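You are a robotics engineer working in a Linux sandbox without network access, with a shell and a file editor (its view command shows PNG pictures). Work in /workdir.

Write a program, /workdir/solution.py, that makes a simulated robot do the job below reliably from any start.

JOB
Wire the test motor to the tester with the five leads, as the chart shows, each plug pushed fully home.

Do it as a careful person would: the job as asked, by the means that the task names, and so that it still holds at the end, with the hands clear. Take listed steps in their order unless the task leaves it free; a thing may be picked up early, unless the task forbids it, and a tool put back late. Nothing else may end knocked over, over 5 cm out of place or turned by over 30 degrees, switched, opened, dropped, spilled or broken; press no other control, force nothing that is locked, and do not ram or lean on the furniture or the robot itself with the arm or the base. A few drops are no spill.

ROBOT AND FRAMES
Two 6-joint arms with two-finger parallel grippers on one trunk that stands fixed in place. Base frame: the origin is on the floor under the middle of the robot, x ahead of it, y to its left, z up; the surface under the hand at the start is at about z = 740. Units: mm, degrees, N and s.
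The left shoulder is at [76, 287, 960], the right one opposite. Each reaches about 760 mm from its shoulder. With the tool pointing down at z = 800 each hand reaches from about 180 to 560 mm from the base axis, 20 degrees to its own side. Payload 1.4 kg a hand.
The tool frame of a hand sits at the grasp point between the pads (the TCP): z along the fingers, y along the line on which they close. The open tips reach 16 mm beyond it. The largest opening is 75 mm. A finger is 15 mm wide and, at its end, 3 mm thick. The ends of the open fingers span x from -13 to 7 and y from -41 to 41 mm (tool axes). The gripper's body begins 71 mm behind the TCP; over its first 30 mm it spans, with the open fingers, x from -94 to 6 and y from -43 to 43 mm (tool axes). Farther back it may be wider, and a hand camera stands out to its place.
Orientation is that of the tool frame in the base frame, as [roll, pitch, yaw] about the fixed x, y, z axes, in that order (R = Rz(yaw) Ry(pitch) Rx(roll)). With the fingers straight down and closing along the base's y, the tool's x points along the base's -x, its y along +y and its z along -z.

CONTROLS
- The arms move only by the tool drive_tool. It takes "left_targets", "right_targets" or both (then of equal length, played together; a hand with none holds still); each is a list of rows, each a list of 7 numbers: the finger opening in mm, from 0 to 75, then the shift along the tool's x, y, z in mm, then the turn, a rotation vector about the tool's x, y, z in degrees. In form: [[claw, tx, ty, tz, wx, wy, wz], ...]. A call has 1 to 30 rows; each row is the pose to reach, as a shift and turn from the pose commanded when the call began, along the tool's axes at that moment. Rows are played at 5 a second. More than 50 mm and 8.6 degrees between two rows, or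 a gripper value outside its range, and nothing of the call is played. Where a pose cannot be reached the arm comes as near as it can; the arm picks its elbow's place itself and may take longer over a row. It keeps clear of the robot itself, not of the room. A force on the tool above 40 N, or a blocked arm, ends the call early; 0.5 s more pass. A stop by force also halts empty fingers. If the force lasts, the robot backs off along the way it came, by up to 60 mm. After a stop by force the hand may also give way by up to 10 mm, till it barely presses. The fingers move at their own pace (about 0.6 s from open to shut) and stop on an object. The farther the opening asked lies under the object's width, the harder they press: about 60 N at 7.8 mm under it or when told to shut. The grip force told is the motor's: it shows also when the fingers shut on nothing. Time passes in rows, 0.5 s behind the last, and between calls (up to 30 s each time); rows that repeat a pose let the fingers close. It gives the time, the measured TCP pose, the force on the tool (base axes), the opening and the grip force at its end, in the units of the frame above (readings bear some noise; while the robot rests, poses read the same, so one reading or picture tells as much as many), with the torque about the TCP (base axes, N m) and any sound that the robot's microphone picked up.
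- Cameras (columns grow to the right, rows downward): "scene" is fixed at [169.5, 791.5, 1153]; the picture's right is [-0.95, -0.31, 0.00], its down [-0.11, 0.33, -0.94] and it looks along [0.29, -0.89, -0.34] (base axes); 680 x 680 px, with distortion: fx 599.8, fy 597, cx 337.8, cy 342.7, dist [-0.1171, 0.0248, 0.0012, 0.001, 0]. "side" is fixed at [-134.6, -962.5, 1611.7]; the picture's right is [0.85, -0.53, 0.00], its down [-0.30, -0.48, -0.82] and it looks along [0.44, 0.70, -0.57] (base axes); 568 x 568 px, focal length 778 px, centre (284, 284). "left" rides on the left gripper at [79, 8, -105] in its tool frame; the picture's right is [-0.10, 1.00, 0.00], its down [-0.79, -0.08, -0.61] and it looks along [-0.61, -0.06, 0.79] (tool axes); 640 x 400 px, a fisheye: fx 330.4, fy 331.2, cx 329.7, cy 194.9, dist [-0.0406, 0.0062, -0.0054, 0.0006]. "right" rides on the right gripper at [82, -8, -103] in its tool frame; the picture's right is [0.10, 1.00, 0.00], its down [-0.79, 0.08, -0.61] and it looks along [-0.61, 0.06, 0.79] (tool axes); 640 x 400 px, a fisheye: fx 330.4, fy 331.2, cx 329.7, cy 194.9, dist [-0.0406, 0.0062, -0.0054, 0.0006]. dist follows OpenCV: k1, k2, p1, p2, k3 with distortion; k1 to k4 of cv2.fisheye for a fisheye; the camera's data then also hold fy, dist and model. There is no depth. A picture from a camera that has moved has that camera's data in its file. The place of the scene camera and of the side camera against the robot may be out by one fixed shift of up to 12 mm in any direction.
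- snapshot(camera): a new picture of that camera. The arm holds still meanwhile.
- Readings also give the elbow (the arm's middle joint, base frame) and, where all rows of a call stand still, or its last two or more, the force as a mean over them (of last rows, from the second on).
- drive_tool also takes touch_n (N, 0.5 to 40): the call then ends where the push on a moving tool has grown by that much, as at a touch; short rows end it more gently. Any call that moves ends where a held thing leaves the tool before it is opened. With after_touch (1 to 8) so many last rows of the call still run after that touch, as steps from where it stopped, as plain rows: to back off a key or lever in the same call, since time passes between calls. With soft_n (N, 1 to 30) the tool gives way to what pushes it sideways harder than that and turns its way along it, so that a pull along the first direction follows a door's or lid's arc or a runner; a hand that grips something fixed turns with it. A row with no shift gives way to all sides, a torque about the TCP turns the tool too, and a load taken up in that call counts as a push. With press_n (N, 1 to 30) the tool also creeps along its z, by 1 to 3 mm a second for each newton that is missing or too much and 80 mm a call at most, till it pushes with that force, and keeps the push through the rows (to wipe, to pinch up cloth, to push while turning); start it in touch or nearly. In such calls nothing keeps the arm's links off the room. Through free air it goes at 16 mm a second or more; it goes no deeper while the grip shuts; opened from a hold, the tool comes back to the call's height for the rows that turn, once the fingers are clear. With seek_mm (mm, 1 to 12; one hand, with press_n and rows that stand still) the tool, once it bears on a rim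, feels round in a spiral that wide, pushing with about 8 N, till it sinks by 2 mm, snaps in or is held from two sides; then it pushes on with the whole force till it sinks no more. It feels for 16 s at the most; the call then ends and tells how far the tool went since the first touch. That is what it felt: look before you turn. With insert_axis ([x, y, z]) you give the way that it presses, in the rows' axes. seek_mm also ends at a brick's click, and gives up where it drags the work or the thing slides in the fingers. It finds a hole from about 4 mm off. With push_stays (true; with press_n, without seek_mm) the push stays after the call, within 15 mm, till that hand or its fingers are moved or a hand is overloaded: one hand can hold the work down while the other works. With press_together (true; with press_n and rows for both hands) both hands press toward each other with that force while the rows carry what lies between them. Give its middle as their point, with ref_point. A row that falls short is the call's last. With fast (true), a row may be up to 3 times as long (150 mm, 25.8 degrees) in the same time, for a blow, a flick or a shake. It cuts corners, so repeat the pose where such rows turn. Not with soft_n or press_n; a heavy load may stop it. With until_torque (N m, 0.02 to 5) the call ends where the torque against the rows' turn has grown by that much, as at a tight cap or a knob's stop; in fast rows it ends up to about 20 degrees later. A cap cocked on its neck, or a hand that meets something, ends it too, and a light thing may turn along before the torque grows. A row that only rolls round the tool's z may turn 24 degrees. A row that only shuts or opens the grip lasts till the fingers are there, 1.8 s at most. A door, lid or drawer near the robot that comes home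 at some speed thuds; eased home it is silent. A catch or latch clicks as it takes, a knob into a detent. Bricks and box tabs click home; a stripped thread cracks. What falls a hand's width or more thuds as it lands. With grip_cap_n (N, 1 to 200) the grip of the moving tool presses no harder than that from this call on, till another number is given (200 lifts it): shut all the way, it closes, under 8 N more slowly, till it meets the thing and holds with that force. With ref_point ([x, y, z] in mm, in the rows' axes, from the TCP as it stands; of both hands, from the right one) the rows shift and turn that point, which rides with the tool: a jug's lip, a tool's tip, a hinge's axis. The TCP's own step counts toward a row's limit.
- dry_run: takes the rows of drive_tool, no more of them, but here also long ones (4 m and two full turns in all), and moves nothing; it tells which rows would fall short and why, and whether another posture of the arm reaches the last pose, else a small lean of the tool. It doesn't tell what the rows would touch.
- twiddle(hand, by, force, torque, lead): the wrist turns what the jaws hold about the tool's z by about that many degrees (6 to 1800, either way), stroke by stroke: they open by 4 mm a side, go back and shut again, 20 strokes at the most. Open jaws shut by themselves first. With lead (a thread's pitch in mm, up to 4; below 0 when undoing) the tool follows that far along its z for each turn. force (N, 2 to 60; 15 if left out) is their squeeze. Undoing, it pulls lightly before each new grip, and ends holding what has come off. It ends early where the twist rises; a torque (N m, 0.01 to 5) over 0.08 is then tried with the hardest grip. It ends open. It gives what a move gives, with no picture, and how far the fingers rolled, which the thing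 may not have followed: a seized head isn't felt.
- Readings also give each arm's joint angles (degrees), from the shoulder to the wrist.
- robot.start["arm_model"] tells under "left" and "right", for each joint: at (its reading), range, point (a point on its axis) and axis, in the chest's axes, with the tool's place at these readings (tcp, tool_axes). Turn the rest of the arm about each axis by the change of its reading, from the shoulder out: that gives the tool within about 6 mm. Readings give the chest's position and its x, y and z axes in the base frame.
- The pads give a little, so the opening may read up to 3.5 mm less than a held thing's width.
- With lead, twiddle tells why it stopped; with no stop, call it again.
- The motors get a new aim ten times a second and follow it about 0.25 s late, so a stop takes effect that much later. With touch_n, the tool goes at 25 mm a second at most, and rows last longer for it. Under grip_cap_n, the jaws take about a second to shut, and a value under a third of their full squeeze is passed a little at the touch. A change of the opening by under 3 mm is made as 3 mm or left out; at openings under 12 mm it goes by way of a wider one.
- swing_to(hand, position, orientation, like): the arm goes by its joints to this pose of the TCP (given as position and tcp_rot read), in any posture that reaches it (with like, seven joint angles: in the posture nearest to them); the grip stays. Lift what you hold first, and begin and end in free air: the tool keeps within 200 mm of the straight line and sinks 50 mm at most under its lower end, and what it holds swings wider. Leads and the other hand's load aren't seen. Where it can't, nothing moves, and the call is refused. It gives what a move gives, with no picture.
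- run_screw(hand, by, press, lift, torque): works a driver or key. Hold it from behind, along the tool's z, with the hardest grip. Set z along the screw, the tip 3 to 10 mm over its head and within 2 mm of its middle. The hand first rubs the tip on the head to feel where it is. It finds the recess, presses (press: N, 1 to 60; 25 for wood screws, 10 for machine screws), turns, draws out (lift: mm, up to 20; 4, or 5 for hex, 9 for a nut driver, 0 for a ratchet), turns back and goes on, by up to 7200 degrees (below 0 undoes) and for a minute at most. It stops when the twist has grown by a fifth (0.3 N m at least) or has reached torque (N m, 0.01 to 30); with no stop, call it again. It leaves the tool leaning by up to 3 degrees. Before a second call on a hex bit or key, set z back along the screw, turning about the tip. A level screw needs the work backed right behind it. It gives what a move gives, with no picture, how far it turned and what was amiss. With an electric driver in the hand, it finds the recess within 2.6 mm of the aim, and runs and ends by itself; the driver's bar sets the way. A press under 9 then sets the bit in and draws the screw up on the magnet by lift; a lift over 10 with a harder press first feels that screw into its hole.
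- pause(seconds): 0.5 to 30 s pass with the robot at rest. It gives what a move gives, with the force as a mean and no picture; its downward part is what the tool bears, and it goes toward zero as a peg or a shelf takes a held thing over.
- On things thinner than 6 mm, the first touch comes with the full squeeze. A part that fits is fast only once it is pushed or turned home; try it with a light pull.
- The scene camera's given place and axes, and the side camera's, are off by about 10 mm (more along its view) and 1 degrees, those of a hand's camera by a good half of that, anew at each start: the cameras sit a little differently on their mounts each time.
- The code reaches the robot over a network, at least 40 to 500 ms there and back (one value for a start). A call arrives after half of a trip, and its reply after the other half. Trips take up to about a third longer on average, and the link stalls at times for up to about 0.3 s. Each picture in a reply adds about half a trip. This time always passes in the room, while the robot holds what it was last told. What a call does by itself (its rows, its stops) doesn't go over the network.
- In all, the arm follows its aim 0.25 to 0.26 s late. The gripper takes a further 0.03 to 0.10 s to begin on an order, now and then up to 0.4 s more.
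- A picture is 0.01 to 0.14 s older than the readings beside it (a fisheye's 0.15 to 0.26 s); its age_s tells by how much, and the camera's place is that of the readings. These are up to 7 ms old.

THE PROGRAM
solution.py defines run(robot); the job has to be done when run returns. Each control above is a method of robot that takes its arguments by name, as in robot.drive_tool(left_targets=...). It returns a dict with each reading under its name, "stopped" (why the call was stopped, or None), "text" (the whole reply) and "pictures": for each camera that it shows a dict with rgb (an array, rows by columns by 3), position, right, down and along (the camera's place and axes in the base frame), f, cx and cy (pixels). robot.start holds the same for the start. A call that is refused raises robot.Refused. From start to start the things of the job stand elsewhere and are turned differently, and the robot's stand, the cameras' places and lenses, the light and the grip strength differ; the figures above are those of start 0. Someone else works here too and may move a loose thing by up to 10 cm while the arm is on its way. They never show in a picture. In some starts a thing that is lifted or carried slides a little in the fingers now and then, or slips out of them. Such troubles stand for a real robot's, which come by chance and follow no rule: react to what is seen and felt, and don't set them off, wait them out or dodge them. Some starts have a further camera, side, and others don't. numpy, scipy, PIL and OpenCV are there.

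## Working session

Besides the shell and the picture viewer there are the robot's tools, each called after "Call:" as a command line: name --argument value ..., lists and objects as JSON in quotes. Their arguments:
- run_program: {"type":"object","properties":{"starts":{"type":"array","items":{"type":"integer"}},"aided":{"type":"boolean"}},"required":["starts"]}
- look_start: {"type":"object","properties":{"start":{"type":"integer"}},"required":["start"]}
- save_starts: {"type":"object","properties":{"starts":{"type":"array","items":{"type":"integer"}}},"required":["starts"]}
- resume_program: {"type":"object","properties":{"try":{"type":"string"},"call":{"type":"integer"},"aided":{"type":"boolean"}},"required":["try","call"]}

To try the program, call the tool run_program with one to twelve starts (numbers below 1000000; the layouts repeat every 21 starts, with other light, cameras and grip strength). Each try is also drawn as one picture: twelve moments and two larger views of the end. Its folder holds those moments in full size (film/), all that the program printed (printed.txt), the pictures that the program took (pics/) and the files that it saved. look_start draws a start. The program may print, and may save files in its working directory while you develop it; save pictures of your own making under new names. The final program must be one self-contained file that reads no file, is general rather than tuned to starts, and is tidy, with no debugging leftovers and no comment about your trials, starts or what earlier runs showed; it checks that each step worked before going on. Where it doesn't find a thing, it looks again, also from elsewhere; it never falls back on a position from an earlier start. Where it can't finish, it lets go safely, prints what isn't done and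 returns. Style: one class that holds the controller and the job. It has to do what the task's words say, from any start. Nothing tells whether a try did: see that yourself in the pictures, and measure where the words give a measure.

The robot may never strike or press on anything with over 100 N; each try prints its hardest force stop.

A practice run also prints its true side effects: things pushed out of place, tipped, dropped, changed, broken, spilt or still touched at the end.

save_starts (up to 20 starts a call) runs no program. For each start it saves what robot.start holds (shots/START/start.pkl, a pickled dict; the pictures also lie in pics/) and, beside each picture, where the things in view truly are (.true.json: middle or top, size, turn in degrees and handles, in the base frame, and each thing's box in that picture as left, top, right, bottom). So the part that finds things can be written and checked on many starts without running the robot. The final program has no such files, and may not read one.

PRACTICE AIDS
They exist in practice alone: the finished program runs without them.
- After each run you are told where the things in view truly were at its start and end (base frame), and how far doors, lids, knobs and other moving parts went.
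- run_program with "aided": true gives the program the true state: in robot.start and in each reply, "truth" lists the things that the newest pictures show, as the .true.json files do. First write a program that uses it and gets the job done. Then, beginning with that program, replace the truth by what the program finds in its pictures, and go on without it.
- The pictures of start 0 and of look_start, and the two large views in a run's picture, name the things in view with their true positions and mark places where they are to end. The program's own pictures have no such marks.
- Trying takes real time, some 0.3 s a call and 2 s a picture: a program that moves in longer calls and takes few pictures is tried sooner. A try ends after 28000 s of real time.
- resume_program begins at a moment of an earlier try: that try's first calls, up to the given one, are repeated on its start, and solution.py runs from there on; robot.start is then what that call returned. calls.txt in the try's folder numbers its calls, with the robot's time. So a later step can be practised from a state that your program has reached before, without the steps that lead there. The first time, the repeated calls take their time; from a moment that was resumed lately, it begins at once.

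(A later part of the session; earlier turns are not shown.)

```bash
cd /workdir && sed -n 290,365p dev/core.py && cat dev/p_chart.py dev/p_plan.py
```

```text
                             [0, -0.3 * radial[2], 0.3 * radial[1]]))
        points, outward, along = (np.array(v, float) for v in zip(*rows))
        return points, points + 0.3 * outward, along

    def fit_plug(self, view, colour, plug, sigma, reaches=(5, 4, 3, 2, 2)):
        """Refine a plug's pose (x towards the pin, origin amid the body); sigma is for xyz, pitch and yaw."""
        mask = self.mask(view.rgb, colour)
        image = view.rgb @ np.array(self.COLOURS[colour][3], np.float32)

        def posed(x):
            return plug[0] @ self.frame(x[4], x[3]), plug[1] + plug[0] @ x[:3]

        def least(pixels, normals):
            inside = self.sample(mask, pixels - 2.5 * normals) > 0.4
            outside = self.sample(mask, pixels + 3.5 * normals) < 0.6
            return np.where(inside & outside, 1.5, np.inf)

        def outline(x):
            R, p = posed(x)
            points, beyond, along = self.silhouette(R.T @ (self.camera(view)[1] - p), -self.HALF, self.HALF, self.RADIUS)
            return lambda y: points @ posed(y)[0].T + posed(y)[1], beyond @ R.T + p, along @ R.T, image, least

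        x, found = self.fit(view, outline, np.array(sigma, float), reaches)
        return posed(x), found

    def likeness(self, view, mask, R, p):
        """How well plugs at the poses R[i], p[i] match a colour mask; 1 is perfect."""
        eye = self.unit(self.camera(view)[1] - p)
        axis = R[..., 0]
        across = self.unit(np.cross(eye, axis))
        stretch = np.abs(np.sum(eye * axis, axis=-1, keepdims=True))
        stretch = np.minimum(stretch / np.sqrt(1.0001 - stretch ** 2), 5) * self.RADIUS

        def share(spots, push=0):
            points = np.stack([p + axis * (s + push * stretch) + across * w for s, w in spots], axis=-2)
            return self.sample(mask, self.project(view, points)).mean(axis=-1)

        body = share([(s, w) for s in (-13, -7, 0, 7, 13) for w in (-4, 0, 4)])
        flanks = share([(s, w) for s in (-12, -4, 4, 12) for w in (-10, 10)])
        ahead = share([(s, w) for s in (19, 23, 28) for w in (-3, 0, 3)], 1)
        tail = share([(-18, 0), (-21, 0), (-24, 0)], -0.7)
        shoulders = share([(s, w) for s in (-20, -24) for w in (-6.5, 6.5)], -0.7)
        return 0.75 * body + 0.25 * tail - 0.7 * flanks - 0.5 * ahead - 0.25 * shoulders

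    def lying_plugs(self, view, colour):
        """Plugs of a colour that lie on the bench, best first, as (likeness, pose)."""
        mask = self.mask(view.rgb, colour)
        solid = cv2.morphologyEx(mask.astype(np.uint8), cv2.MORPH_CLOSE, np.ones((2, 2), np.uint8))
        depth = cv2.distanceTransform(solid, cv2.DIST_L2, 5)
        rows, columns = np.nonzero(depth > 2.1)
        if not len(rows):
            return []
        spots = self.on_level(view, np.c_[columns, rows], self.LYING_Z)
        distance = np.linalg.norm(spots - self.camera(view)[1], axis=1)
        thick = depth[rows, columns] * distance / view.focal[0]
        keep = (thick > 3.6) & (thick < 11) & (distance < 700)
        spots, thick = spots[keep], thick[keep]
        headings = np.array([self.frame(yaw) for yaw in range(0, 360, 10)])
        grid = np.array([[a, b, 0] for a in (-12, -8, -4, 0, 4, 8, 12) for b in (-2, 0, 2)], float)
        plugs = []
        while len(spots) and len(plugs) < 10:
            spot = spots[np.argmax(thick)]
            spot = spots[np.linalg.norm(spots - spot, axis=1) < 22].mean(axis=0)
            R = np.repeat(headings, len(grid), axis=0)
            p = spot + np.einsum("hij,gj->hgi", headings, grid).reshape(-1, 3)
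            score = self.likeness(view, mask, R, p)
            best = np.argmax(score)
            plugs.append((score[best], (R[best], p[best])))
            keep = np.linalg.norm(spots - spot, axis=1) > 26
            keep[np.argmax(thick)] = False
            spots, thick = spots[keep], thick[keep]
        return sorted((plug for plug in plugs if plug[0] > 0.45), key=lambda plug: -plug[0])

    # ------------------------------------------------------------------ motion

    def rows(self, hand, path):

    # ------------------------------------------------------------------ labels and chart

    def copy_labels(self, view, panel):
        """Keep a flat picture of each label that the view shows whole."""
        for index in range(5):
            key = panel, index, "label"
            pixels = self.project(view, self.face((self.panels[panel][0], self.mark(key)), self.LABEL_WIDTH[panel], 10, 2))
            if key not in self.labels and self.sample(self.clear_view(view), pixels).mean() > 0.85:
                flat = self.sample(view.grey, pixels)
                self.labels[key] = (flat - flat.min()) / np.ptp(flat)

    def lettering(self, ink):
        """A word's ink, stretched to a standard size and scaled for correlation."""
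        ink = np.clip((ink - np.median(ink)) / (np.percentile(ink, 97) - np.median(ink)), 0.25, 1).astype(np.float32) - 0.25
        spots = np.moveaxis(np.indices(ink.shape), 0, 2).reshape(-1, 2)[:, ::-1]
        middle = np.average(spots, axis=0, weights=ink.ravel())
        spread = np.sqrt(np.average((spots - middle) ** 2, axis=0, weights=ink.ravel()))
        grid = np.stack(np.meshgrid(np.linspace(-2.2, 2.2, 96), np.linspace(-2.2, 2.2, 24)), axis=-1)
        word = cv2.GaussianBlur(self.sample(ink, middle + spread * grid), (0, 0), 1.0).ravel()
        return self.unit(word - word.mean())

    def read_chart(self, views):
        """The two sockets of each lead, by matching the chart's words with the panels' labels; or None."""
        middle = np.mean([p for _, p in self.panels.values()], axis=0) + [220, 0, 250]
        grid = self.face((np.eye(3), middle), 400, 220, 1)
        flat = np.full(grid.shape, 255, np.float32)
        for view in views[::-1]:
            pixels = self.project(view, grid)
            clear = self.sample(cv2.erode(self.past_hand(view), np.ones((9, 9))), pixels) > 0.99
            flat[clear] = self.sample(view.rgb, pixels)[clear]
        flat = flat / cv2.blur(cv2.dilate(flat, np.ones((31, 31))), (21, 21)) * 255
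        boxes = {}
        for colour in self.COLOURS:
            stats = cv2.connectedComponentsWithStats(self.mask(flat, colour).astype(np.uint8))[2][1:]
            boxes[colour] = [box[:4] for box in stats if 90 < box[2] < 260 and 0.06 < box[3] / box[2] < 0.25]
        if not all(boxes.values()):
            return None
        usual = np.median([box for found in boxes.values() for box in found], axis=0)
        words = {panel: [] for panel in self.PANELS}
        for found in boxes.values():
            left, top, width, height = min(found, key=lambda box: np.abs(box - usual)[[0, 2]].sum())
            if abs(left - usual[0]) + abs(width - usual[2]) > 0.15 * width:
                return None
            for panel, span in zip(self.PANELS, ((-0.72, -0.03), (1.03, 1.35))):
                grid = np.meshgrid(left + width * np.linspace(*span, 120), top + height / 2 + width * np.linspace(-0.14, 0.09, 40))
                words[panel].append(self.lettering(-self.sample(flat, np.stack(grid, axis=-1), 255).mean(axis=2)))
        sockets = []
        for panel, sign in zip(self.PANELS, (1, -1)):
            labels = [self.lettering(sign * self.labels[panel, index, "label"]) for index in range(5)]
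            match = np.array(words[panel]) @ np.array(labels).T
            rows, order = linear_sum_assignment(-match)
            self.match = getattr(self, "match", []) + [match]
            if match[rows, order].min() < 0.6:
                return None
            sockets.append([(panel, int(index)) for index in order])
        return dict(zip(self.COLOURS, zip(*sockets)))

    # ------------------------------------------------------------------ planning

    def hull(self, gap):
        """Points on the hand, in tool axes, and the room that each of them needs."""
        edges = [((6.5, 3, 16), (-4.5, 3, 16), -2), ((-4.5, 3, 16), (-13, 3, 6), -1), ((6.5, 6, -2), (6.5, 8, -13), 0),
                 ((-20, 4, -2), (-42, 8, -27), 0), ((-42, 8, -27), (-70, 16, -46), 0), ((6.5, 12, -24), (6.5, 25, -55), 3),
                 ((6.5, 25, -55), (-70, 20, -58), 0)]
        edges = [(np.add(a, [0, gap / 2, 0]), np.add(b, [0, gap / 2, 0]), room) for a, b, room in edges]
        edges += [((6, 43, -71), (-80, 43, -71), 6), ((-94, 43, -71), (-94, 0, -71), 0), ((6, 43, -101), (-94, 43, -101), 6),
                  ((6, 43, -71), (6, 0, -71), 6), ((-44, 0, -120), (-44, 0, -220), 42), ((20, 8, -108), (55, 8, -108), 14),
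                  ((79, 8, -105), (79, 0, -105), 22)]
        rows = np.vstack([np.linspace([*a, room], [*b, room], int(np.linalg.norm(np.subtract(a, b)) / 14) + 2)
                          for a, b, room in edges])
        rows = np.vstack([rows, rows * [1, -1, 1, 1]])
        return rows[:, :3], rows[:, 3]

    def front(self):
        return min((pose[1][0] for pose in self.panels.values()), default=np.inf)

    def obstacles(self):
        """Boxes that the hands keep out of, as (pose, low corner, high corner)."""
        boxes = [((np.eye(3), np.zeros(3)), (-300, -600, 782), (self.stand_edge, 600, 857))]
        for panel, pose in self.panels.items():
            boxes += [(pose, low, high) for low, high in self.BOXES[panel]]
        return boxes + [((self.panels[panel][0], self.socket(panel, index)), (-48, -8, -45), (0, 8, 8))
                        for panel, index in self.filled]

    def clearance(self, poses, gap, held=None):
        """For each tool pose, the room left beyond what the hand and a held plug need."""
        points, room = self.hull(gap)
        if held:
            points = np.vstack([points, held[1] + np.outer([-15, 0, 15, 27], held[0][:, 0])])
            room = np.r_[room, 7, 7, 7, 6]
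        world = np.array([points @ R.T + p for R, p in poses])
        distance = np.where(points[:, 2] < -20, world[..., 2] - self.TABLE, np.inf)
        for (R, p), low, high in self.obstacles():
            local = (world - p) @ R
            beyond = np.maximum(low - local, local - high)
            distance = np.minimum(distance, np.linalg.norm(np.maximum(beyond, 0), axis=-1) + np.minimum(beyond.max(axis=-1), 0))
        return (distance - room).min(axis=1)

    def grasp_pose(self, plug, grasp):
        """Tool pose that has a lying plug between the pads and the fingertips on the bench."""
        R = self.tool(self.heading(plug) + grasp.swivel, grasp.tilt, grasp.roll)
        lowest = min(R[2] @ [x, y, 16] for x in (6.5, -4.5) for y in (9.5, -9.5))
        pad = np.array([1, grasp.slide, (lowest + self.RADIUS - R[2, 0] - R[2, 1] * grasp.slide) / R[2, 2]])
        return R, plug[1] + grasp.along * plug[0][:, 0] - R @ pad

    def grasp_gap(self, grasp):
        skew = np.radians(abs((grasp.swivel + 90) % 180 - 90))
        return 2 * self.RADIUS / np.cos(skew) + 13 * np.tan(skew) + 10

    def grasps(self, plug, direct):
        """Ways to take a plug, best first; a direct one holds it ready for its socket."""
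        if direct:
            choices = itertools.product((0, 12, -12, 24, -24), [self.TILT], (0, 10, -10), [0], [-7.4])
        else:
            choices = itertools.product([flip + skew for flip in (0, 180) for skew in (0, 25, -25, 50, -50)],
                                        (self.TILT, 15, -10, -30), (0, 12, -12, 24, -24), (0, 5, -5), [0])
        options = [SimpleNamespace(swivel=s, tilt=t, roll=r, slide=d, along=a) for s, t, r, d, a in choices]
        for grasp in options:
            grasp.gap = self.grasp_gap(grasp)
            pose = self.grasp_pose(plug, grasp)
            grasp.room = self.clearance([pose, self.raised(pose, self.HOVER)], grasp.gap).min()
            grasp.cost = (0.6 * (grasp.gap - 23) + 0.5 * abs(grasp.roll) + abs(grasp.slide) + 0.05 * abs(grasp.tilt - 15)
                          + 1.5 * max(0, 8 - grasp.room))
        return sorted((grasp for grasp in options if grasp.room > 0), key=lambda grasp: grasp.cost)

    def raised(self, pose, height):
        return pose[0], pose[1] + height * self.UP

    def margin(self, hand, *poses):
        """Degrees left to the nearest joint limit over some true poses."""
        least = 90.0
        for pose in poses:
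            least = min(least, self.solve(hand, pose)[1])
            if least < 0:
                break
        return least

    def ready(self):
        """A plug's pose in the tool frame after a direct grasp."""
        F = self.tool(0, self.TILT).T
        return F, self.FINGERTIP + F @ [9.3, 0, 6.0]

    def at_socket(self, key, held, offset, pitch=0.0, yaw=0.0):
        """Tool pose that puts a held plug's tip at an offset from a socket's mouth."""
        R = self.panels[key[0]][0]
        axes = R @ self.frame(yaw, pitch)
        tip = self.socket(*key) + R @ np.asarray(offset, float)
        return self.compose((axes, tip - (self.HALF + self.PIN) * axes[:, 0]), self.inverse(held))

    def direct_plan(self, plug, key):
        """The hand and grasp that can take a plug straight to a socket, or None."""
        plans = []
        for hand in self.HANDS:
            spare = self.margin(hand, *(self.at_socket(key, self.ready(), (depth, 0, 0)) for depth in (25, -25)))
            for grasp in self.grasps(plug, True) if spare > 14 else []:
                pose = self.grasp_pose(plug, grasp)
                margin = self.margin(hand, pose, self.raised(pose, self.HOVER))
                if margin > 4:
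                    plans.append((grasp.cost + 0.5 * max(0, 30 - spare) + 0.5 * max(0, 10 - margin), hand, grasp))
                    break
        return min(plans, key=lambda plan: plan[0]) if plans else None

    def shift_plan(self, plug, key, others):
        """The hand, grasp and free spot for laying a plug where it can be taken directly, or None."""
        spots = []
        inward = -np.sign(plug[1][1] - np.mean([pose[1][1] for pose in self.panels.values()]))
        for x, dy, turn in itertools.product(np.arange(self.front() - 90, 250, -20), (0, 30, -30, 60, -60, 100), (0, 30, 60)):
            yaw = self.heading(plug) * (1 - turn / max(abs(self.heading(plug)), turn + 1))
            spot = self.frame(yaw), np.array([x, plug[1][1] + inward * dy, self.LYING_Z])
            if all(np.linalg.norm(spot[1] - other[1]) > 50 for other in others):
                axis = spot[1][:2] + np.outer([-15, 0, 15], spot[0][:2, 0])
                crowded = np.linalg.norm(self.clutter[:, None] - axis, axis=2).min(initial=30)
                spots.append((0.1 * np.linalg.norm(spot[1] - plug[1]) + 0.1 * turn + max(0, 22 - crowded), spot))
        takes = ((hand, grasp) for grasp in self.grasps(plug, False) for hand in self.HANDS
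                 if self.margin(hand, *(self.raised(self.grasp_pose(plug, grasp), h) for h in (0, self.HOVER))) > 6)
        good = (spot for _, spot in sorted(spots, key=lambda spot: spot[0])
                if (self.direct_plan(spot, key) or [99])[0] < 9)
        good = list(itertools.islice(good, 4))
        for hand, grasp in itertools.islice(takes, 12):
            for spot in good:
                pose = self.grasp_pose(spot, grasp)
                if self.clearance([pose], grasp.gap)[0] > 5 and self.margin(hand, pose, self.raised(pose, self.HOVER)) > 3:
                    return hand, grasp, spot
        return None
```

```bash
cd /workdir && cat dev/p_job.py dev/dbg.py dev/exp.py dev/off.py dev/zoom.py
```

```text
    # ------------------------------------------------------------------ survey

    def within_reach(self, hand, pose):
        """The pose, drawn towards the shoulder as far as the arm needs."""
        towards = self.unit(np.array([76, 287 if hand == "left" else -287, pose[1][2]]) - pose[1])
        nearer = ((pose[0], pose[1] + step * towards) for step in range(0, 161, 20))
        return next((pose for pose in nearer if self.margin(hand, pose) > 6), None)

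    def visit(self, hand, pose, gap):
        """Take a hand to a viewpoint, or as near as it gets, and return its picture."""
        self.opening[hand], pose = gap, self.within_reach(hand, pose)
        if pose:
            self.travel(hand, pose)
        return self.look(hand)

    def viewpoint(self, hand, offset, yaw, tilt):
        """A pose before the tester for the left hand, or its mirror image before the motor for the right."""
        panel, side = ("tester", 1) if hand == "left" else ("motor", -1)
        return self.tool(side * yaw, tilt), self.panels[panel][1] + np.multiply(offset, [1, side, 1])

    def find_panels(self):
        for x, y in ((300, 0), (300, 110), (300, -110), (370, 0), (260, 50)):
            places = {"left": (x, y + 130, 925.0), "right": (x, y - 190, 925.0)}
            order = self.HANDS if y >= 0 else self.HANDS[::-1]
            views = {hand: self.visit(hand, (self.tool(0, 45), np.array(places[hand])), 0) for hand in order}
            views = [views[hand] for hand in self.HANDS]
            for panel, pair in zip(self.PANELS, (views, views[::-1])):
                pose = self.panels.get(panel) or self.find_panel(pair[0], panel) or self.find_panel(pair[1], panel)
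                if pose:
                    self.panels[panel] = pose
            if len(self.panels) == 2:
                for view in views:
                    self.sight(view, 20)
                return
        raise Unfinished("the sockets of the tester and the motor were not found")

    def survey(self):
        """Calibrate hands and arms, find the panels and copy their labels."""
        for hand in self.HANDS:
            view = self.view(hand, self.robot.start["pictures"][hand])
            self.balance(view)
            self.calibrate_mount(view)
        self.find_panels()
        for offset, yaw, tilt, reach in (((-75, 0, 110), 0, 30, 20), ((-140, 0, 160), 0, 20, 14),
                                         ((-120, 130, 70), -35, 38, 14), ((-50, 0, 62), 0, 50, 12)):
            for hand in self.HANDS:
                self.sight(self.visit(hand, self.viewpoint(hand, offset, yaw, tilt), 75), reach)
            if {key[0] for _, seen in self.sightings for key in seen} != set(self.PANELS):
                raise Unfinished("the sockets could not be measured")
            self.calibrate_arms()
        for view, seen in self.sightings[::-1]:
            for panel in self.PANELS:
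                if panel == self.PANELS[self.HANDS.index(view.hand)] and sum(key[0] == panel for key in seen) >= 3:
                    self.copy_labels(view, panel)
        if len(self.labels) < 10:
            raise Unfinished("the sockets' labels could not be read")

    def study_chart(self):
        """Look at the chart with the fingers open and shut, so that they hide none of it."""
        for offset, yaw, tilt in (((-100, 0, 200), -15, 62), ((-140, 40, 170), -20, 66), ((-80, -20, 230), -10, 55)):
            for hand in self.HANDS:
                views = [self.visit(hand, self.viewpoint(hand, offset, yaw, tilt), 75)]
                self.grip(hand, 0)
                self.chart = self.read_chart(views + [self.look(hand)])
                if self.chart:
                    return
        raise Unfinished("the chart could not be read")

    # ------------------------------------------------------------------ finding and taking plugs

    def vacant(self, colour):
        return [key for key in self.chart[colour] if key not in self.filled]

    def loose_plugs(self, view, colour):
        """Plugs of a colour that a picture shows lying on the bench, as (quality, pose)."""
        plugs, seated = [], [self.socket(*key) - [15, 0, 0] for key in self.filled if self.filled[key] == colour]
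        for likeness, plug in self.lying_plugs(view, colour):
            plug, found = self.fit_plug(view, colour, plug, (4, 3, 1, 2, 8))
            level = self.on_level(view, self.project(view, plug[1]), self.SOCKET_Z)
            if likeness + found.mean() > 1.25 and all(np.linalg.norm(level - spot) > 22 for spot in seated):
                plugs.append((likeness + found.mean() - np.linalg.norm(plug[1] - self.camera(view)[1]) / 1500, plug))
        return plugs

    def scan(self, first):
        """Look over the bench until all loose plugs are seen; returns them as (colour, pose)."""
        found, clutter = {colour: [] for colour in self.chart if self.vacant(colour)}, []
        for offset, tilt, gap in self.OVERVIEWS:
            for hand in sorted(self.HANDS, key=lambda hand: hand != first):
                view = self.visit(hand, self.viewpoint(hand, offset, 0, tilt), gap)
                self.realign(hand)
                for colour, plugs in found.items():
                    merged = []
                    for quality, plug in sorted(plugs + self.loose_plugs(view, colour), key=lambda entry: -entry[0]):
                        if all(np.linalg.norm(plug[1] - other[1]) > 45 for _, other in merged):
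                            merged.append((quality, plug))
                    found[colour] = merged[:len(self.vacant(colour))]
                coloured = sum(self.mask(view.rgb, colour) for colour in self.COLOURS)[::2, ::2]
                clutter.append(self.on_level(view, 2 * np.argwhere(coloured)[:, ::-1], self.TABLE + 2)[:, :2])
            if all(len(plugs) == len(self.vacant(colour)) for colour, plugs in found.items()):
                break
        self.clutter = np.unique(np.round(np.vstack(clutter) / 4), axis=0) * 4
        self.note("scan", *["%s %.2f %s" % (c, q, self.describe(c, p)) for c, plugs in found.items() for q, p in plugs])
        return [(colour, plug) for colour, plugs in found.items() for _, plug in plugs]

    def park(self, hand):
        side = 1 if hand == "left" else -1
        self.travel(hand, (self.tool(0, 10), np.array([260, side * 480, 960.0])))

    def spot_plug(self, view, colour, expected):
        """The plug that lies nearest to where one is expected, measured from close by; or None."""
        near = [plug for likeness, plug in self.lying_plugs(view, colour) if np.linalg.norm(plug[1] - expected[1]) < 30]
        fits = [self.fit_plug(view, colour, plug, (5, 4, 3, 3, 8), (8, 5, 4, 3, 2, 2)) for plug in [expected] + near[:1]]
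        plug, found = max(fits, key=lambda fit: fit[1].mean())
        self.note("spot", [round(f[1].mean(), 2) for f in fits], self.describe(colour, plug))
        if plug[0][:, 0] @ expected[0][:, 0] < 0:
            plug = plug[0] @ self.frame(180), plug[1]
        return plug if found.mean() > 0.4 else None

    def take(self, hand, colour, plug, grasp, depth):
        """Close the fingers on a lying plug and lift it; returns its pose in the tool frame, or None."""
        self.opening[hand] = grasp.gap
        for _ in range(3):
            if not self.travel(hand, self.raised(self.grasp_pose(plug, grasp), self.HOVER)):
                return None
            expected, plug = plug, self.spot_plug(self.look(hand), colour, plug)
            if plug is None:
                return None
            pose = self.grasp_pose(plug, grasp)
            if self.clearance([pose], grasp.gap)[0] < -8 or self.margin(hand, pose) < 0:
                return None
            if np.linalg.norm(plug[1] - expected[1]) < 14 and abs(self.twist(expected, plug)[5]) < 8:
                break
        for _ in range(2):
            self.ease(hand, self.raised(pose, 17))
            if abs((self.pose(hand)[1] - pose[1] - 17 * self.UP) @ pose[0][:, 1]) < 1.5:
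                break
        self.ease(hand, self.raised(pose, -depth), 5)
        self.note("down", self.twist(pose, self.pose(hand)))
        gap = self.grip(hand, 0)
        R, p = self.compose(self.inverse(self.pose(hand)), plug)
        axis = self.unit(R[:, 0] * [1, 0, 1])
        held = np.c_[axis, [0, 1, 0], np.cross(axis, [0, 1, 0])], p * [1, 0, 1]
        self.note("gap", gap, self.describe_held(held))
        if not self.GRIP_GAP[0] < gap < self.GRIP_GAP[1]:
            self.grip(hand, grasp.gap)
            held = None
        self.ease(hand, self.raised(pose, self.HOVER))
        return held

    def held_plug(self, view, colour, held):
        """Measure a plug's pose in the fingers; None if it has gone."""
        if view.gap < self.GRIP_GAP[0]:
            return None
        plug, found = self.fit_plug(view, colour, self.compose(view.tool, held), (2, 0.7, 1.5, 1.5, 1))
        held = self.compose(self.inverse(view.tool), plug)
        self.note("held %.2f" % found.mean(), self.describe_held(held))
        return held

    # ------------------------------------------------------------------ plugging in

    def tip(self, task):
        """The held plug's tip from its socket's mouth, in the panel's axes."""
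        R, p = self.compose(self.shifted(self.pose(task.hand), task.bias), task.held)
        return (p + (self.HALF + self.PIN) * R[:, 0] - self.socket(*task.key)) @ self.panels[task.key[0]][0]

    def sight_socket(self, task, reach):
        """Take a picture and let the panel's marks correct where the hand is thought to be."""
        view = self.look(task.hand)
        pose, view.tool = view.tool, self.shifted(view.tool, task.bias)
        view.marks = self.locate(view, task.key[0], reach, task.held)
        task.bias = self.twist(pose, view.tool)
        self.note("sight", len(view.marks), task.key in view.marks, "tip", self.tip(task), "bias", task.bias,
                  self.describe(task.colour, self.compose(view.tool, task.held)))
        return view

    def aim_turns(self, task, offset, pitch=0.0, yaw=0.0):
        goal = self.at_socket(task.key, task.held, offset, pitch, yaw)
        return self.turns_to(task.hand, self.shifted(goal, task.lead - task.bias))

    def run_up(self, task, offset):
        """Come up to the socket from behind, each joint turning one way only, so that friction acts alike every time."""
        turns = self.aim_turns(task, offset)
        run = turns - self.aim_turns(task, offset - [15, 0, 0])
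        task.drag = np.sign(run) * self.FRICTION
        run = np.sign(run) * np.maximum(np.abs(run), 1)
        back = self.moved(task.hand, turns - run - task.drag)
        forth = [self.moved(task.hand, turns - run * share + task.drag) for share in (0.8, 0.6, 0.4, 0.2, 0, 0, 0)]
        self.drive(task.hand, self.line(self.aim[task.hand], back, 12) + [back] * 2 + forth)

    def press(self, task, offset, force, leans=((0, 0),)):
        """Push the plug along its axis, leaning it as given; the soft joints are commanded past by what the force bends them."""
        hand, rows = task.hand, [self.aim[task.hand]]
        push = force * self.panels[task.key[0]][0][:, 0]
        for pitch, yaw in leans:
            turns = self.aim_turns(task, offset, pitch, yaw)
            (R, _), jacobian = self.chain(hand, self.joints(hand) + turns)
            lever = R @ (task.held[1] + (self.HALF + self.PIN) * task.held[0][:, 0])
            torques = np.degrees(jacobian[:3]).T @ push + jacobian[3:].T @ np.cross(lever, push)
            end = self.moved(hand, turns + task.drag + torques / self.STIFFNESS)
            rows += self.line(rows[-1], end, 4 + force / 2) + [end]
        done = self.drive(hand, rows[1:])
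        self.note("press", force, leans, "tip", self.tip(task), "SNAP" * self.snapped, self.describe(task.colour, self.compose(self.shifted(self.pose(hand), task.bias), task.held)))
        return done

    def relax(self, task):
        """Take the load off the arm, leaving the hand where it is."""
        self.glide(task.hand, self.reading(task.hand), 20)

    def find_hole(self, task):
        """Line the pin up by sight and feel for the hole; returns the offset at which the pin went in, or None."""
        for probe in self.PROBES:
            offset = np.array([-3, probe[0], probe[1] + 0.6])
            for _ in range(4):
                self.run_up(task, offset)
                self.sight_socket(task, 8)
                goal = self.at_socket(task.key, task.held, offset)
                miss = self.tip(task) - offset
                if np.hypot(*miss[1:]) < 0.8 and abs(miss[0]) < 3:
                    break
                task.lead = task.lead + 0.8 * self.twist(self.shifted(self.pose(task.hand), task.bias), goal)
            offset[0] = 0
            for depth, force in ((3, 1), (6, 3.5), (8, 5)):
                self.press(task, offset + [depth, 0, 0], force)
                if force > 1 and self.tip(task)[0] < depth - 5:
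                    break
            if self.tip(task)[0] > 4:
                return offset
            self.relax(task)
        return None

    def push_home(self, task, offset):
        """Push harder and harder, rocking the plug where it sticks, until it snaps in."""
        rocking = [(2, 0), (0, 1.5), (-2, 0), (0, -1.5), (0, 0)]
        steps = [(8, [(0, 0)]), (12, [(0, 0)]), (15, [(0, 0)]), (15, rocking), (15, np.multiply(rocking, 2))]
        for force, leans in steps:
            offset[0] = min(self.tip(task)[0] + 3, self.PIN + 2)
            if not self.press(task, offset, force, leans) or self.snapped:
                break
        if not self.snapped:
            axis = self.aim[task.hand][0].T @ self.panels[task.key[0]][0][:, 0]
            self.drive(task.hand, [self.aim[task.hand]] * 10, press_n=26, insert_axis=axis.tolist(), push_stays=True)
            self.note("hard", self.tip(task), self.snapped)
        self.relax(task)

    def insert(self, hand, colour, key, held):
        task = SimpleNamespace(hand=hand, colour=colour, key=key, held=held, bias=np.zeros(6), lead=np.zeros(6), drag=None)
        self.travel(hand, self.at_socket(key, held, (-25, 0, 3)), held)
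        task.held = self.held_plug(self.sight_socket(task, 14), colour, held)
        if task.held is None:
            return False
        self.snapped = False
        offset = self.find_hole(task)
        if offset is not None:
            self.push_home(task, offset)
        self.sight_socket(task, 8)
        self.grip(hand, 26)
        R, p = self.pose(hand)
        self.ease(hand, (R, p + [-22, 0, 26]))
        self.look(hand)
        if offset is not None:
            self.filled[key] = colour
        return offset is not None

    # ------------------------------------------------------------------ the job

    def destination(self, colour, plug, plugs):
        """The socket for a plug: of a lead's two loose ends, the one on the tester's side goes to the tester."""
        keys = self.vacant(colour)
        sides = [other[1][1] for name, other in plugs if name == colour and other is not plug]
        divide = sides[0] if sides else np.mean([self.socket(*key)[1] for key in keys])
        return max(keys, key=lambda key: np.sign(plug[1][1] - divide) * self.socket(*key)[1])

    def in_the_way(self, plug):
        """Whether a plug lies so close under the sockets that plugged leads would cover it."""
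        local = [(plug[1] - p) @ R for R, p in self.panels.values()]
        return any(x > -62 and abs(y) < 135 for x, y, _ in local)

    def lay_down(self, hand, held, pose):
        self.travel(hand, self.raised(pose, self.HOVER), held)
        self.ease(hand, self.raised(pose, 1))
        self.grip(hand, 26)
        self.ease(hand, self.raised(pose, self.HOVER))

    def work_on(self, colour, plug, plugs):
        """Plug one end in, or else lay it where that can be done next; returns the hand that was used."""
        key, others = self.destination(colour, plug, plugs), [other for _, other in plugs if other is not plug]
        plan = self.direct_plan(plug, key)
        if plan and not any(self.in_the_way(other) for other in others):
            (_, hand, grasp), spot = plan, None
        else:
            plan = self.shift_plan(plug, key, others)
            if not plan:
                return None
            hand, grasp, spot = plan
        self.note("PLAN", colour, key, hand, vars(grasp), spot and (spot[1], self.heading(spot)))
        self.park(self.HANDS[hand == "left"])
        held = self.take(hand, colour, plug, grasp, 4)
        if held and spot:
            self.lay_down(hand, held, self.grasp_pose(spot, grasp))
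        elif held:
            self.held_plug(self.look(hand), colour, held)
            self.insert(hand, colour, key, held)
        return hand

    def wire(self, hand="left"):
        for _ in range(30):
            if len(self.filled) == 10:
                return
            self.note("MARK", hand)
            plugs = self.scan(hand)
            for colour, plug in sorted(plugs, key=lambda entry: (not self.in_the_way(entry[1]), -entry[1][1][0])):
                used = self.work_on(colour, plug, plugs)
                if used:
                    hand = used
                    break
            else:
                raise Unfinished("no loose plug could be taken")


import pickle, time, copy, glob
np.set_printoptions(precision=1, suppress=True, linewidth=170)
A = np.array
class Spy:
    def __init__(s, robot):
        s.r = robot; s.start = robot.start; s.Refused = robot.Refused; s.n = 0; s.log = []; s.truth = robot.start.get('truth'); s.w = None; s.ck = {}
    def __getattr__(s, name):
        def call(**k):
            if s.w is not None: aim = copy.deepcopy(s.w.aim)
            r = getattr(s.r, name)(**k); s.n += 1
            if 'truth' in r and r['truth']: s.truth = r['truth']
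            s.log.append((s.n, name, k, {a: b for a, b in r.items() if a != 'pictures'}, aim if s.w is not None else None))
            return r
        return call
    def mark(s, tag, quiet=False, **extra):
        d = {k: v for k, v in s.w.__dict__.items() if k not in ('robot', 'sightings') and not callable(v)}
        d['state'] = {k: v for k, v in d['state'].items() if k != 'pictures'}
        s.ck[s.n] = pickle.dumps((d, extra)); quiet or print('MARK', s.n, tag)
    def restore(s, run, n):
        d, extra = pickle.loads(pickle.load(open('/workdir/runs/%s/ck.pkl' % run, 'rb'))[n])
        w = Wiring.__new__(Wiring); w.__dict__.update(d); w.robot = s; w.sightings = []; s.w = w; s.n = n
        return w, extra
    def plug(s, colour, near):
        if not s.truth: return None
        T = s.truth['things'] if isinstance(s.truth, dict) else s.truth
        ts = [t for t in T if t['name'] == colour + ' plug']
        if not ts: return None
        t = min(ts, key=lambda t: np.linalg.norm(np.array(t['centre']) - near))
        return t['centre'], t['tilt']
    def save(s):
        pickle.dump(s.log, open('log.pkl', 'wb')); pickle.dump(s.ck, open('ck.pkl', 'wb'))
def st(w, h, tag=''):
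    r = w.state; R, p = w.reading(h)
    print(' #%d %s %s t=%.0f read' % (w.robot.n, tag, h[0], r['time_s']), p, 'aim-read', w.aim[h][1] - p, 'F', r.get(h + '_mean force', r[h + '_wrist_force']), 'gap', r[h + '_finger_gap'], (r['stopped'] or '')[:60], r.get('sound') or '')
def ang(R):
    a = R[:, 0]; return np.degrees([np.arctan2(a[1], a[0]), np.arcsin(a[2])])
LOG=[]
def _note(self,*a):
    r=self.robot if hasattr(self,'robot') else None
    if not isinstance(r,Spy): return
    if a[0]=='MARK': r.mark('',hand=a[1],quiet=True)
    f=lambda x: '%.1f'%x if isinstance(x,float) else str({k:(round(float(v),1)) for k,v in x.items()}) if isinstance(x,dict) else str(x)
    LOG.append('#%d '%r.n+' '.join(f(x) for x in a))
    open('notes.txt','a').write(LOG[-1]+'\n')
def _describe(self,colour,plug):
    t=self.robot.plug(colour,plug[1]) if isinstance(getattr(self,'robot',None),Spy) else None
    c=plug[1]+2*plug[0][:,0]; a=ang(plug[0])
    return '(%.0f %.0f %.0f y%.0f p%.1f)'%(*c,*a)+(' T(%.0f %.0f %.0f t%d)'%(*t[0],t[1]) if t else '')
def _dheld(self,held):
    F=self.tool(0,38).T; return '%s %s'%(F.T@(held[1]-self.FINGERTIP),ang(F.T@held[0]))
Wiring.note=_note; Wiring.describe=_describe; Wiring.describe_held=_dheld
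def run(robot):
    robot=Spy(robot); w=Wiring(robot); robot.w=w
    try:
        w.survey()
        w.note([len(s) for v,s in w.sightings],['%.1f'%np.abs(w.mark_misses(v,s)).max() for v,s in w.sightings],w.panels['tester'][1][:2],w.panels['motor'][1][:2],'%.1f %.1f'%(w.heading(w.panels['tester']),w.heading(w.panels['motor'])),'edge %.0f'%w.stand_edge)
        w.study_chart(); w.note(w.chart.items(),[m.round(2).tolist() for m in w.match])
        w.wire()
    except Unfinished as e: print(e)
    finally:
        print(len(w.filled),'filled'); robot.save()
import sys,importlib; sys.path.insert(0,'/workdir/dev')
from lib import *
from mont import mont
from types import SimpleNamespace
np.set_printoptions(precision=2,suppress=True,linewidth=170)
def mk(start,mod='core'):
    W=importlib.import_module(mod).Wiring
    return W(SimpleNamespace(start=start))
def spy(w):
    """record the outline of the last fit"""
    f=w.fit; w.drawn=[]
    def g(view,outline,sigma,reaches,*a,**k):
        x,found=f(view,outline,sigma,reaches,*a,**k)[:2]
        w.drawn.append((w.project(view,outline(x)[0](x)),found)); return x,found
    w.fit=g
def draw(view,items,z=4,box=None,size=(110,110)):
    if box is None:
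        c=np.vstack([i[0] for i in items]); c=(c.min(0)+c.max(0))/2
    else: c=np.array(box,float)
    im=crop((255*(np.clip(view.rgb,0,255)/255)**.8).astype(np.uint8)[:,:,::-1].copy(),c[0],c[1],size[0],size[1],z)
    for px,fd in items:
        for q,f in zip(px,fd):
            u=(q-c+np.array(size)/2)*z
            cv2.circle(im,(int(u[0]*16),int(u[1]*16)),20,(255,255,255) if f else (255,0,255),-1,cv2.LINE_AA,4)
    return im[::-1,::-1].copy()
def replay(run,mod='core'):
    """yields (w, call number, picture file, view) for each snapshot of a run"""
    import os
    d=sorted(glob.glob('/workdir/runs/%s*'%run))[-1]; s=int(d.split('start')[-1].split('_')[0])
    log=pickle.load(open(d+'/log.pkl','rb'))
    start=load(s); w=mk(start,mod)
    fs=sorted([f[:-4] for f in glob.glob(d+'/pics/*.png') if int(os.path.basename(f).split('_')[0])>0],key=lambda f:int(os.path.basename(f).split('_')[0]))
    return w,start,log,fs
def views(run,mod='core'):
    """w, list of (call, view, picture, file) with offsets zero"""
    w,start,log,fs=replay(run,mod)
    for h in w.HANDS:
        v=w.view(h,start['pictures'][h]); w.balance(v); w.calibrate_mount(v)
    out=[]; fs=list(fs)
    for e in log:
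        n,name,k,r=e[:4]
        if name=='snapshot':
            f=fs.pop(0); p=pic(f)
            if k['camera'] in w.HANDS: v=w.view(k['camera'],p); v.state=w.state; v.truth=r.get('truth'); v.n=n; v.file=f; out.append(v)
        elif 'left_position' in r: w.state=r
    return w,out
def restore(run,tag=-1,mod='full'):
    d=sorted(glob.glob('/workdir/runs/%s*'%run))[-1]; ck=pickle.load(open(d+'/ck.pkl','rb'))
    n=tag if tag in ck else sorted(ck)[tag]
    dd,extra=pickle.loads(ck[n]); W=importlib.import_module(mod).Wiring
    w=W.__new__(W); w.__dict__.update(dd); w.sightings=[]; return w,extra
def u8(a): return np.clip(a,0,255).astype(np.uint8)[...,::-1].copy()
from off import *
import os
# zoom.py RUN cols zoom w h cx cy n...   (crop of the picture turned upright; picture number = call number)
run=sorted(glob.glob('/workdir/runs/%s*'%sys.argv[1]))[-1]; cols=int(sys.argv[2]); z=float(sys.argv[3]); W,H,cx,cy=map(int,sys.argv[4:8]); ims=[]; L=[]
for n in sys.argv[8:]:
    f=glob.glob(run+'/pics/%03d_*.png'%int(n))[0]; im=cv2.imread(f)[::-1,::-1]
    off=(-8 if 'left' in f else 28)
    im=(255*(im/255.)**.75).astype(np.uint8); ims.append(crop(im,cx+off,cy,W,H,z)); L.append(os.path.basename(f)[:-4])
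mont(ims,'/workdir/view/a.png',cols,1,L)
```

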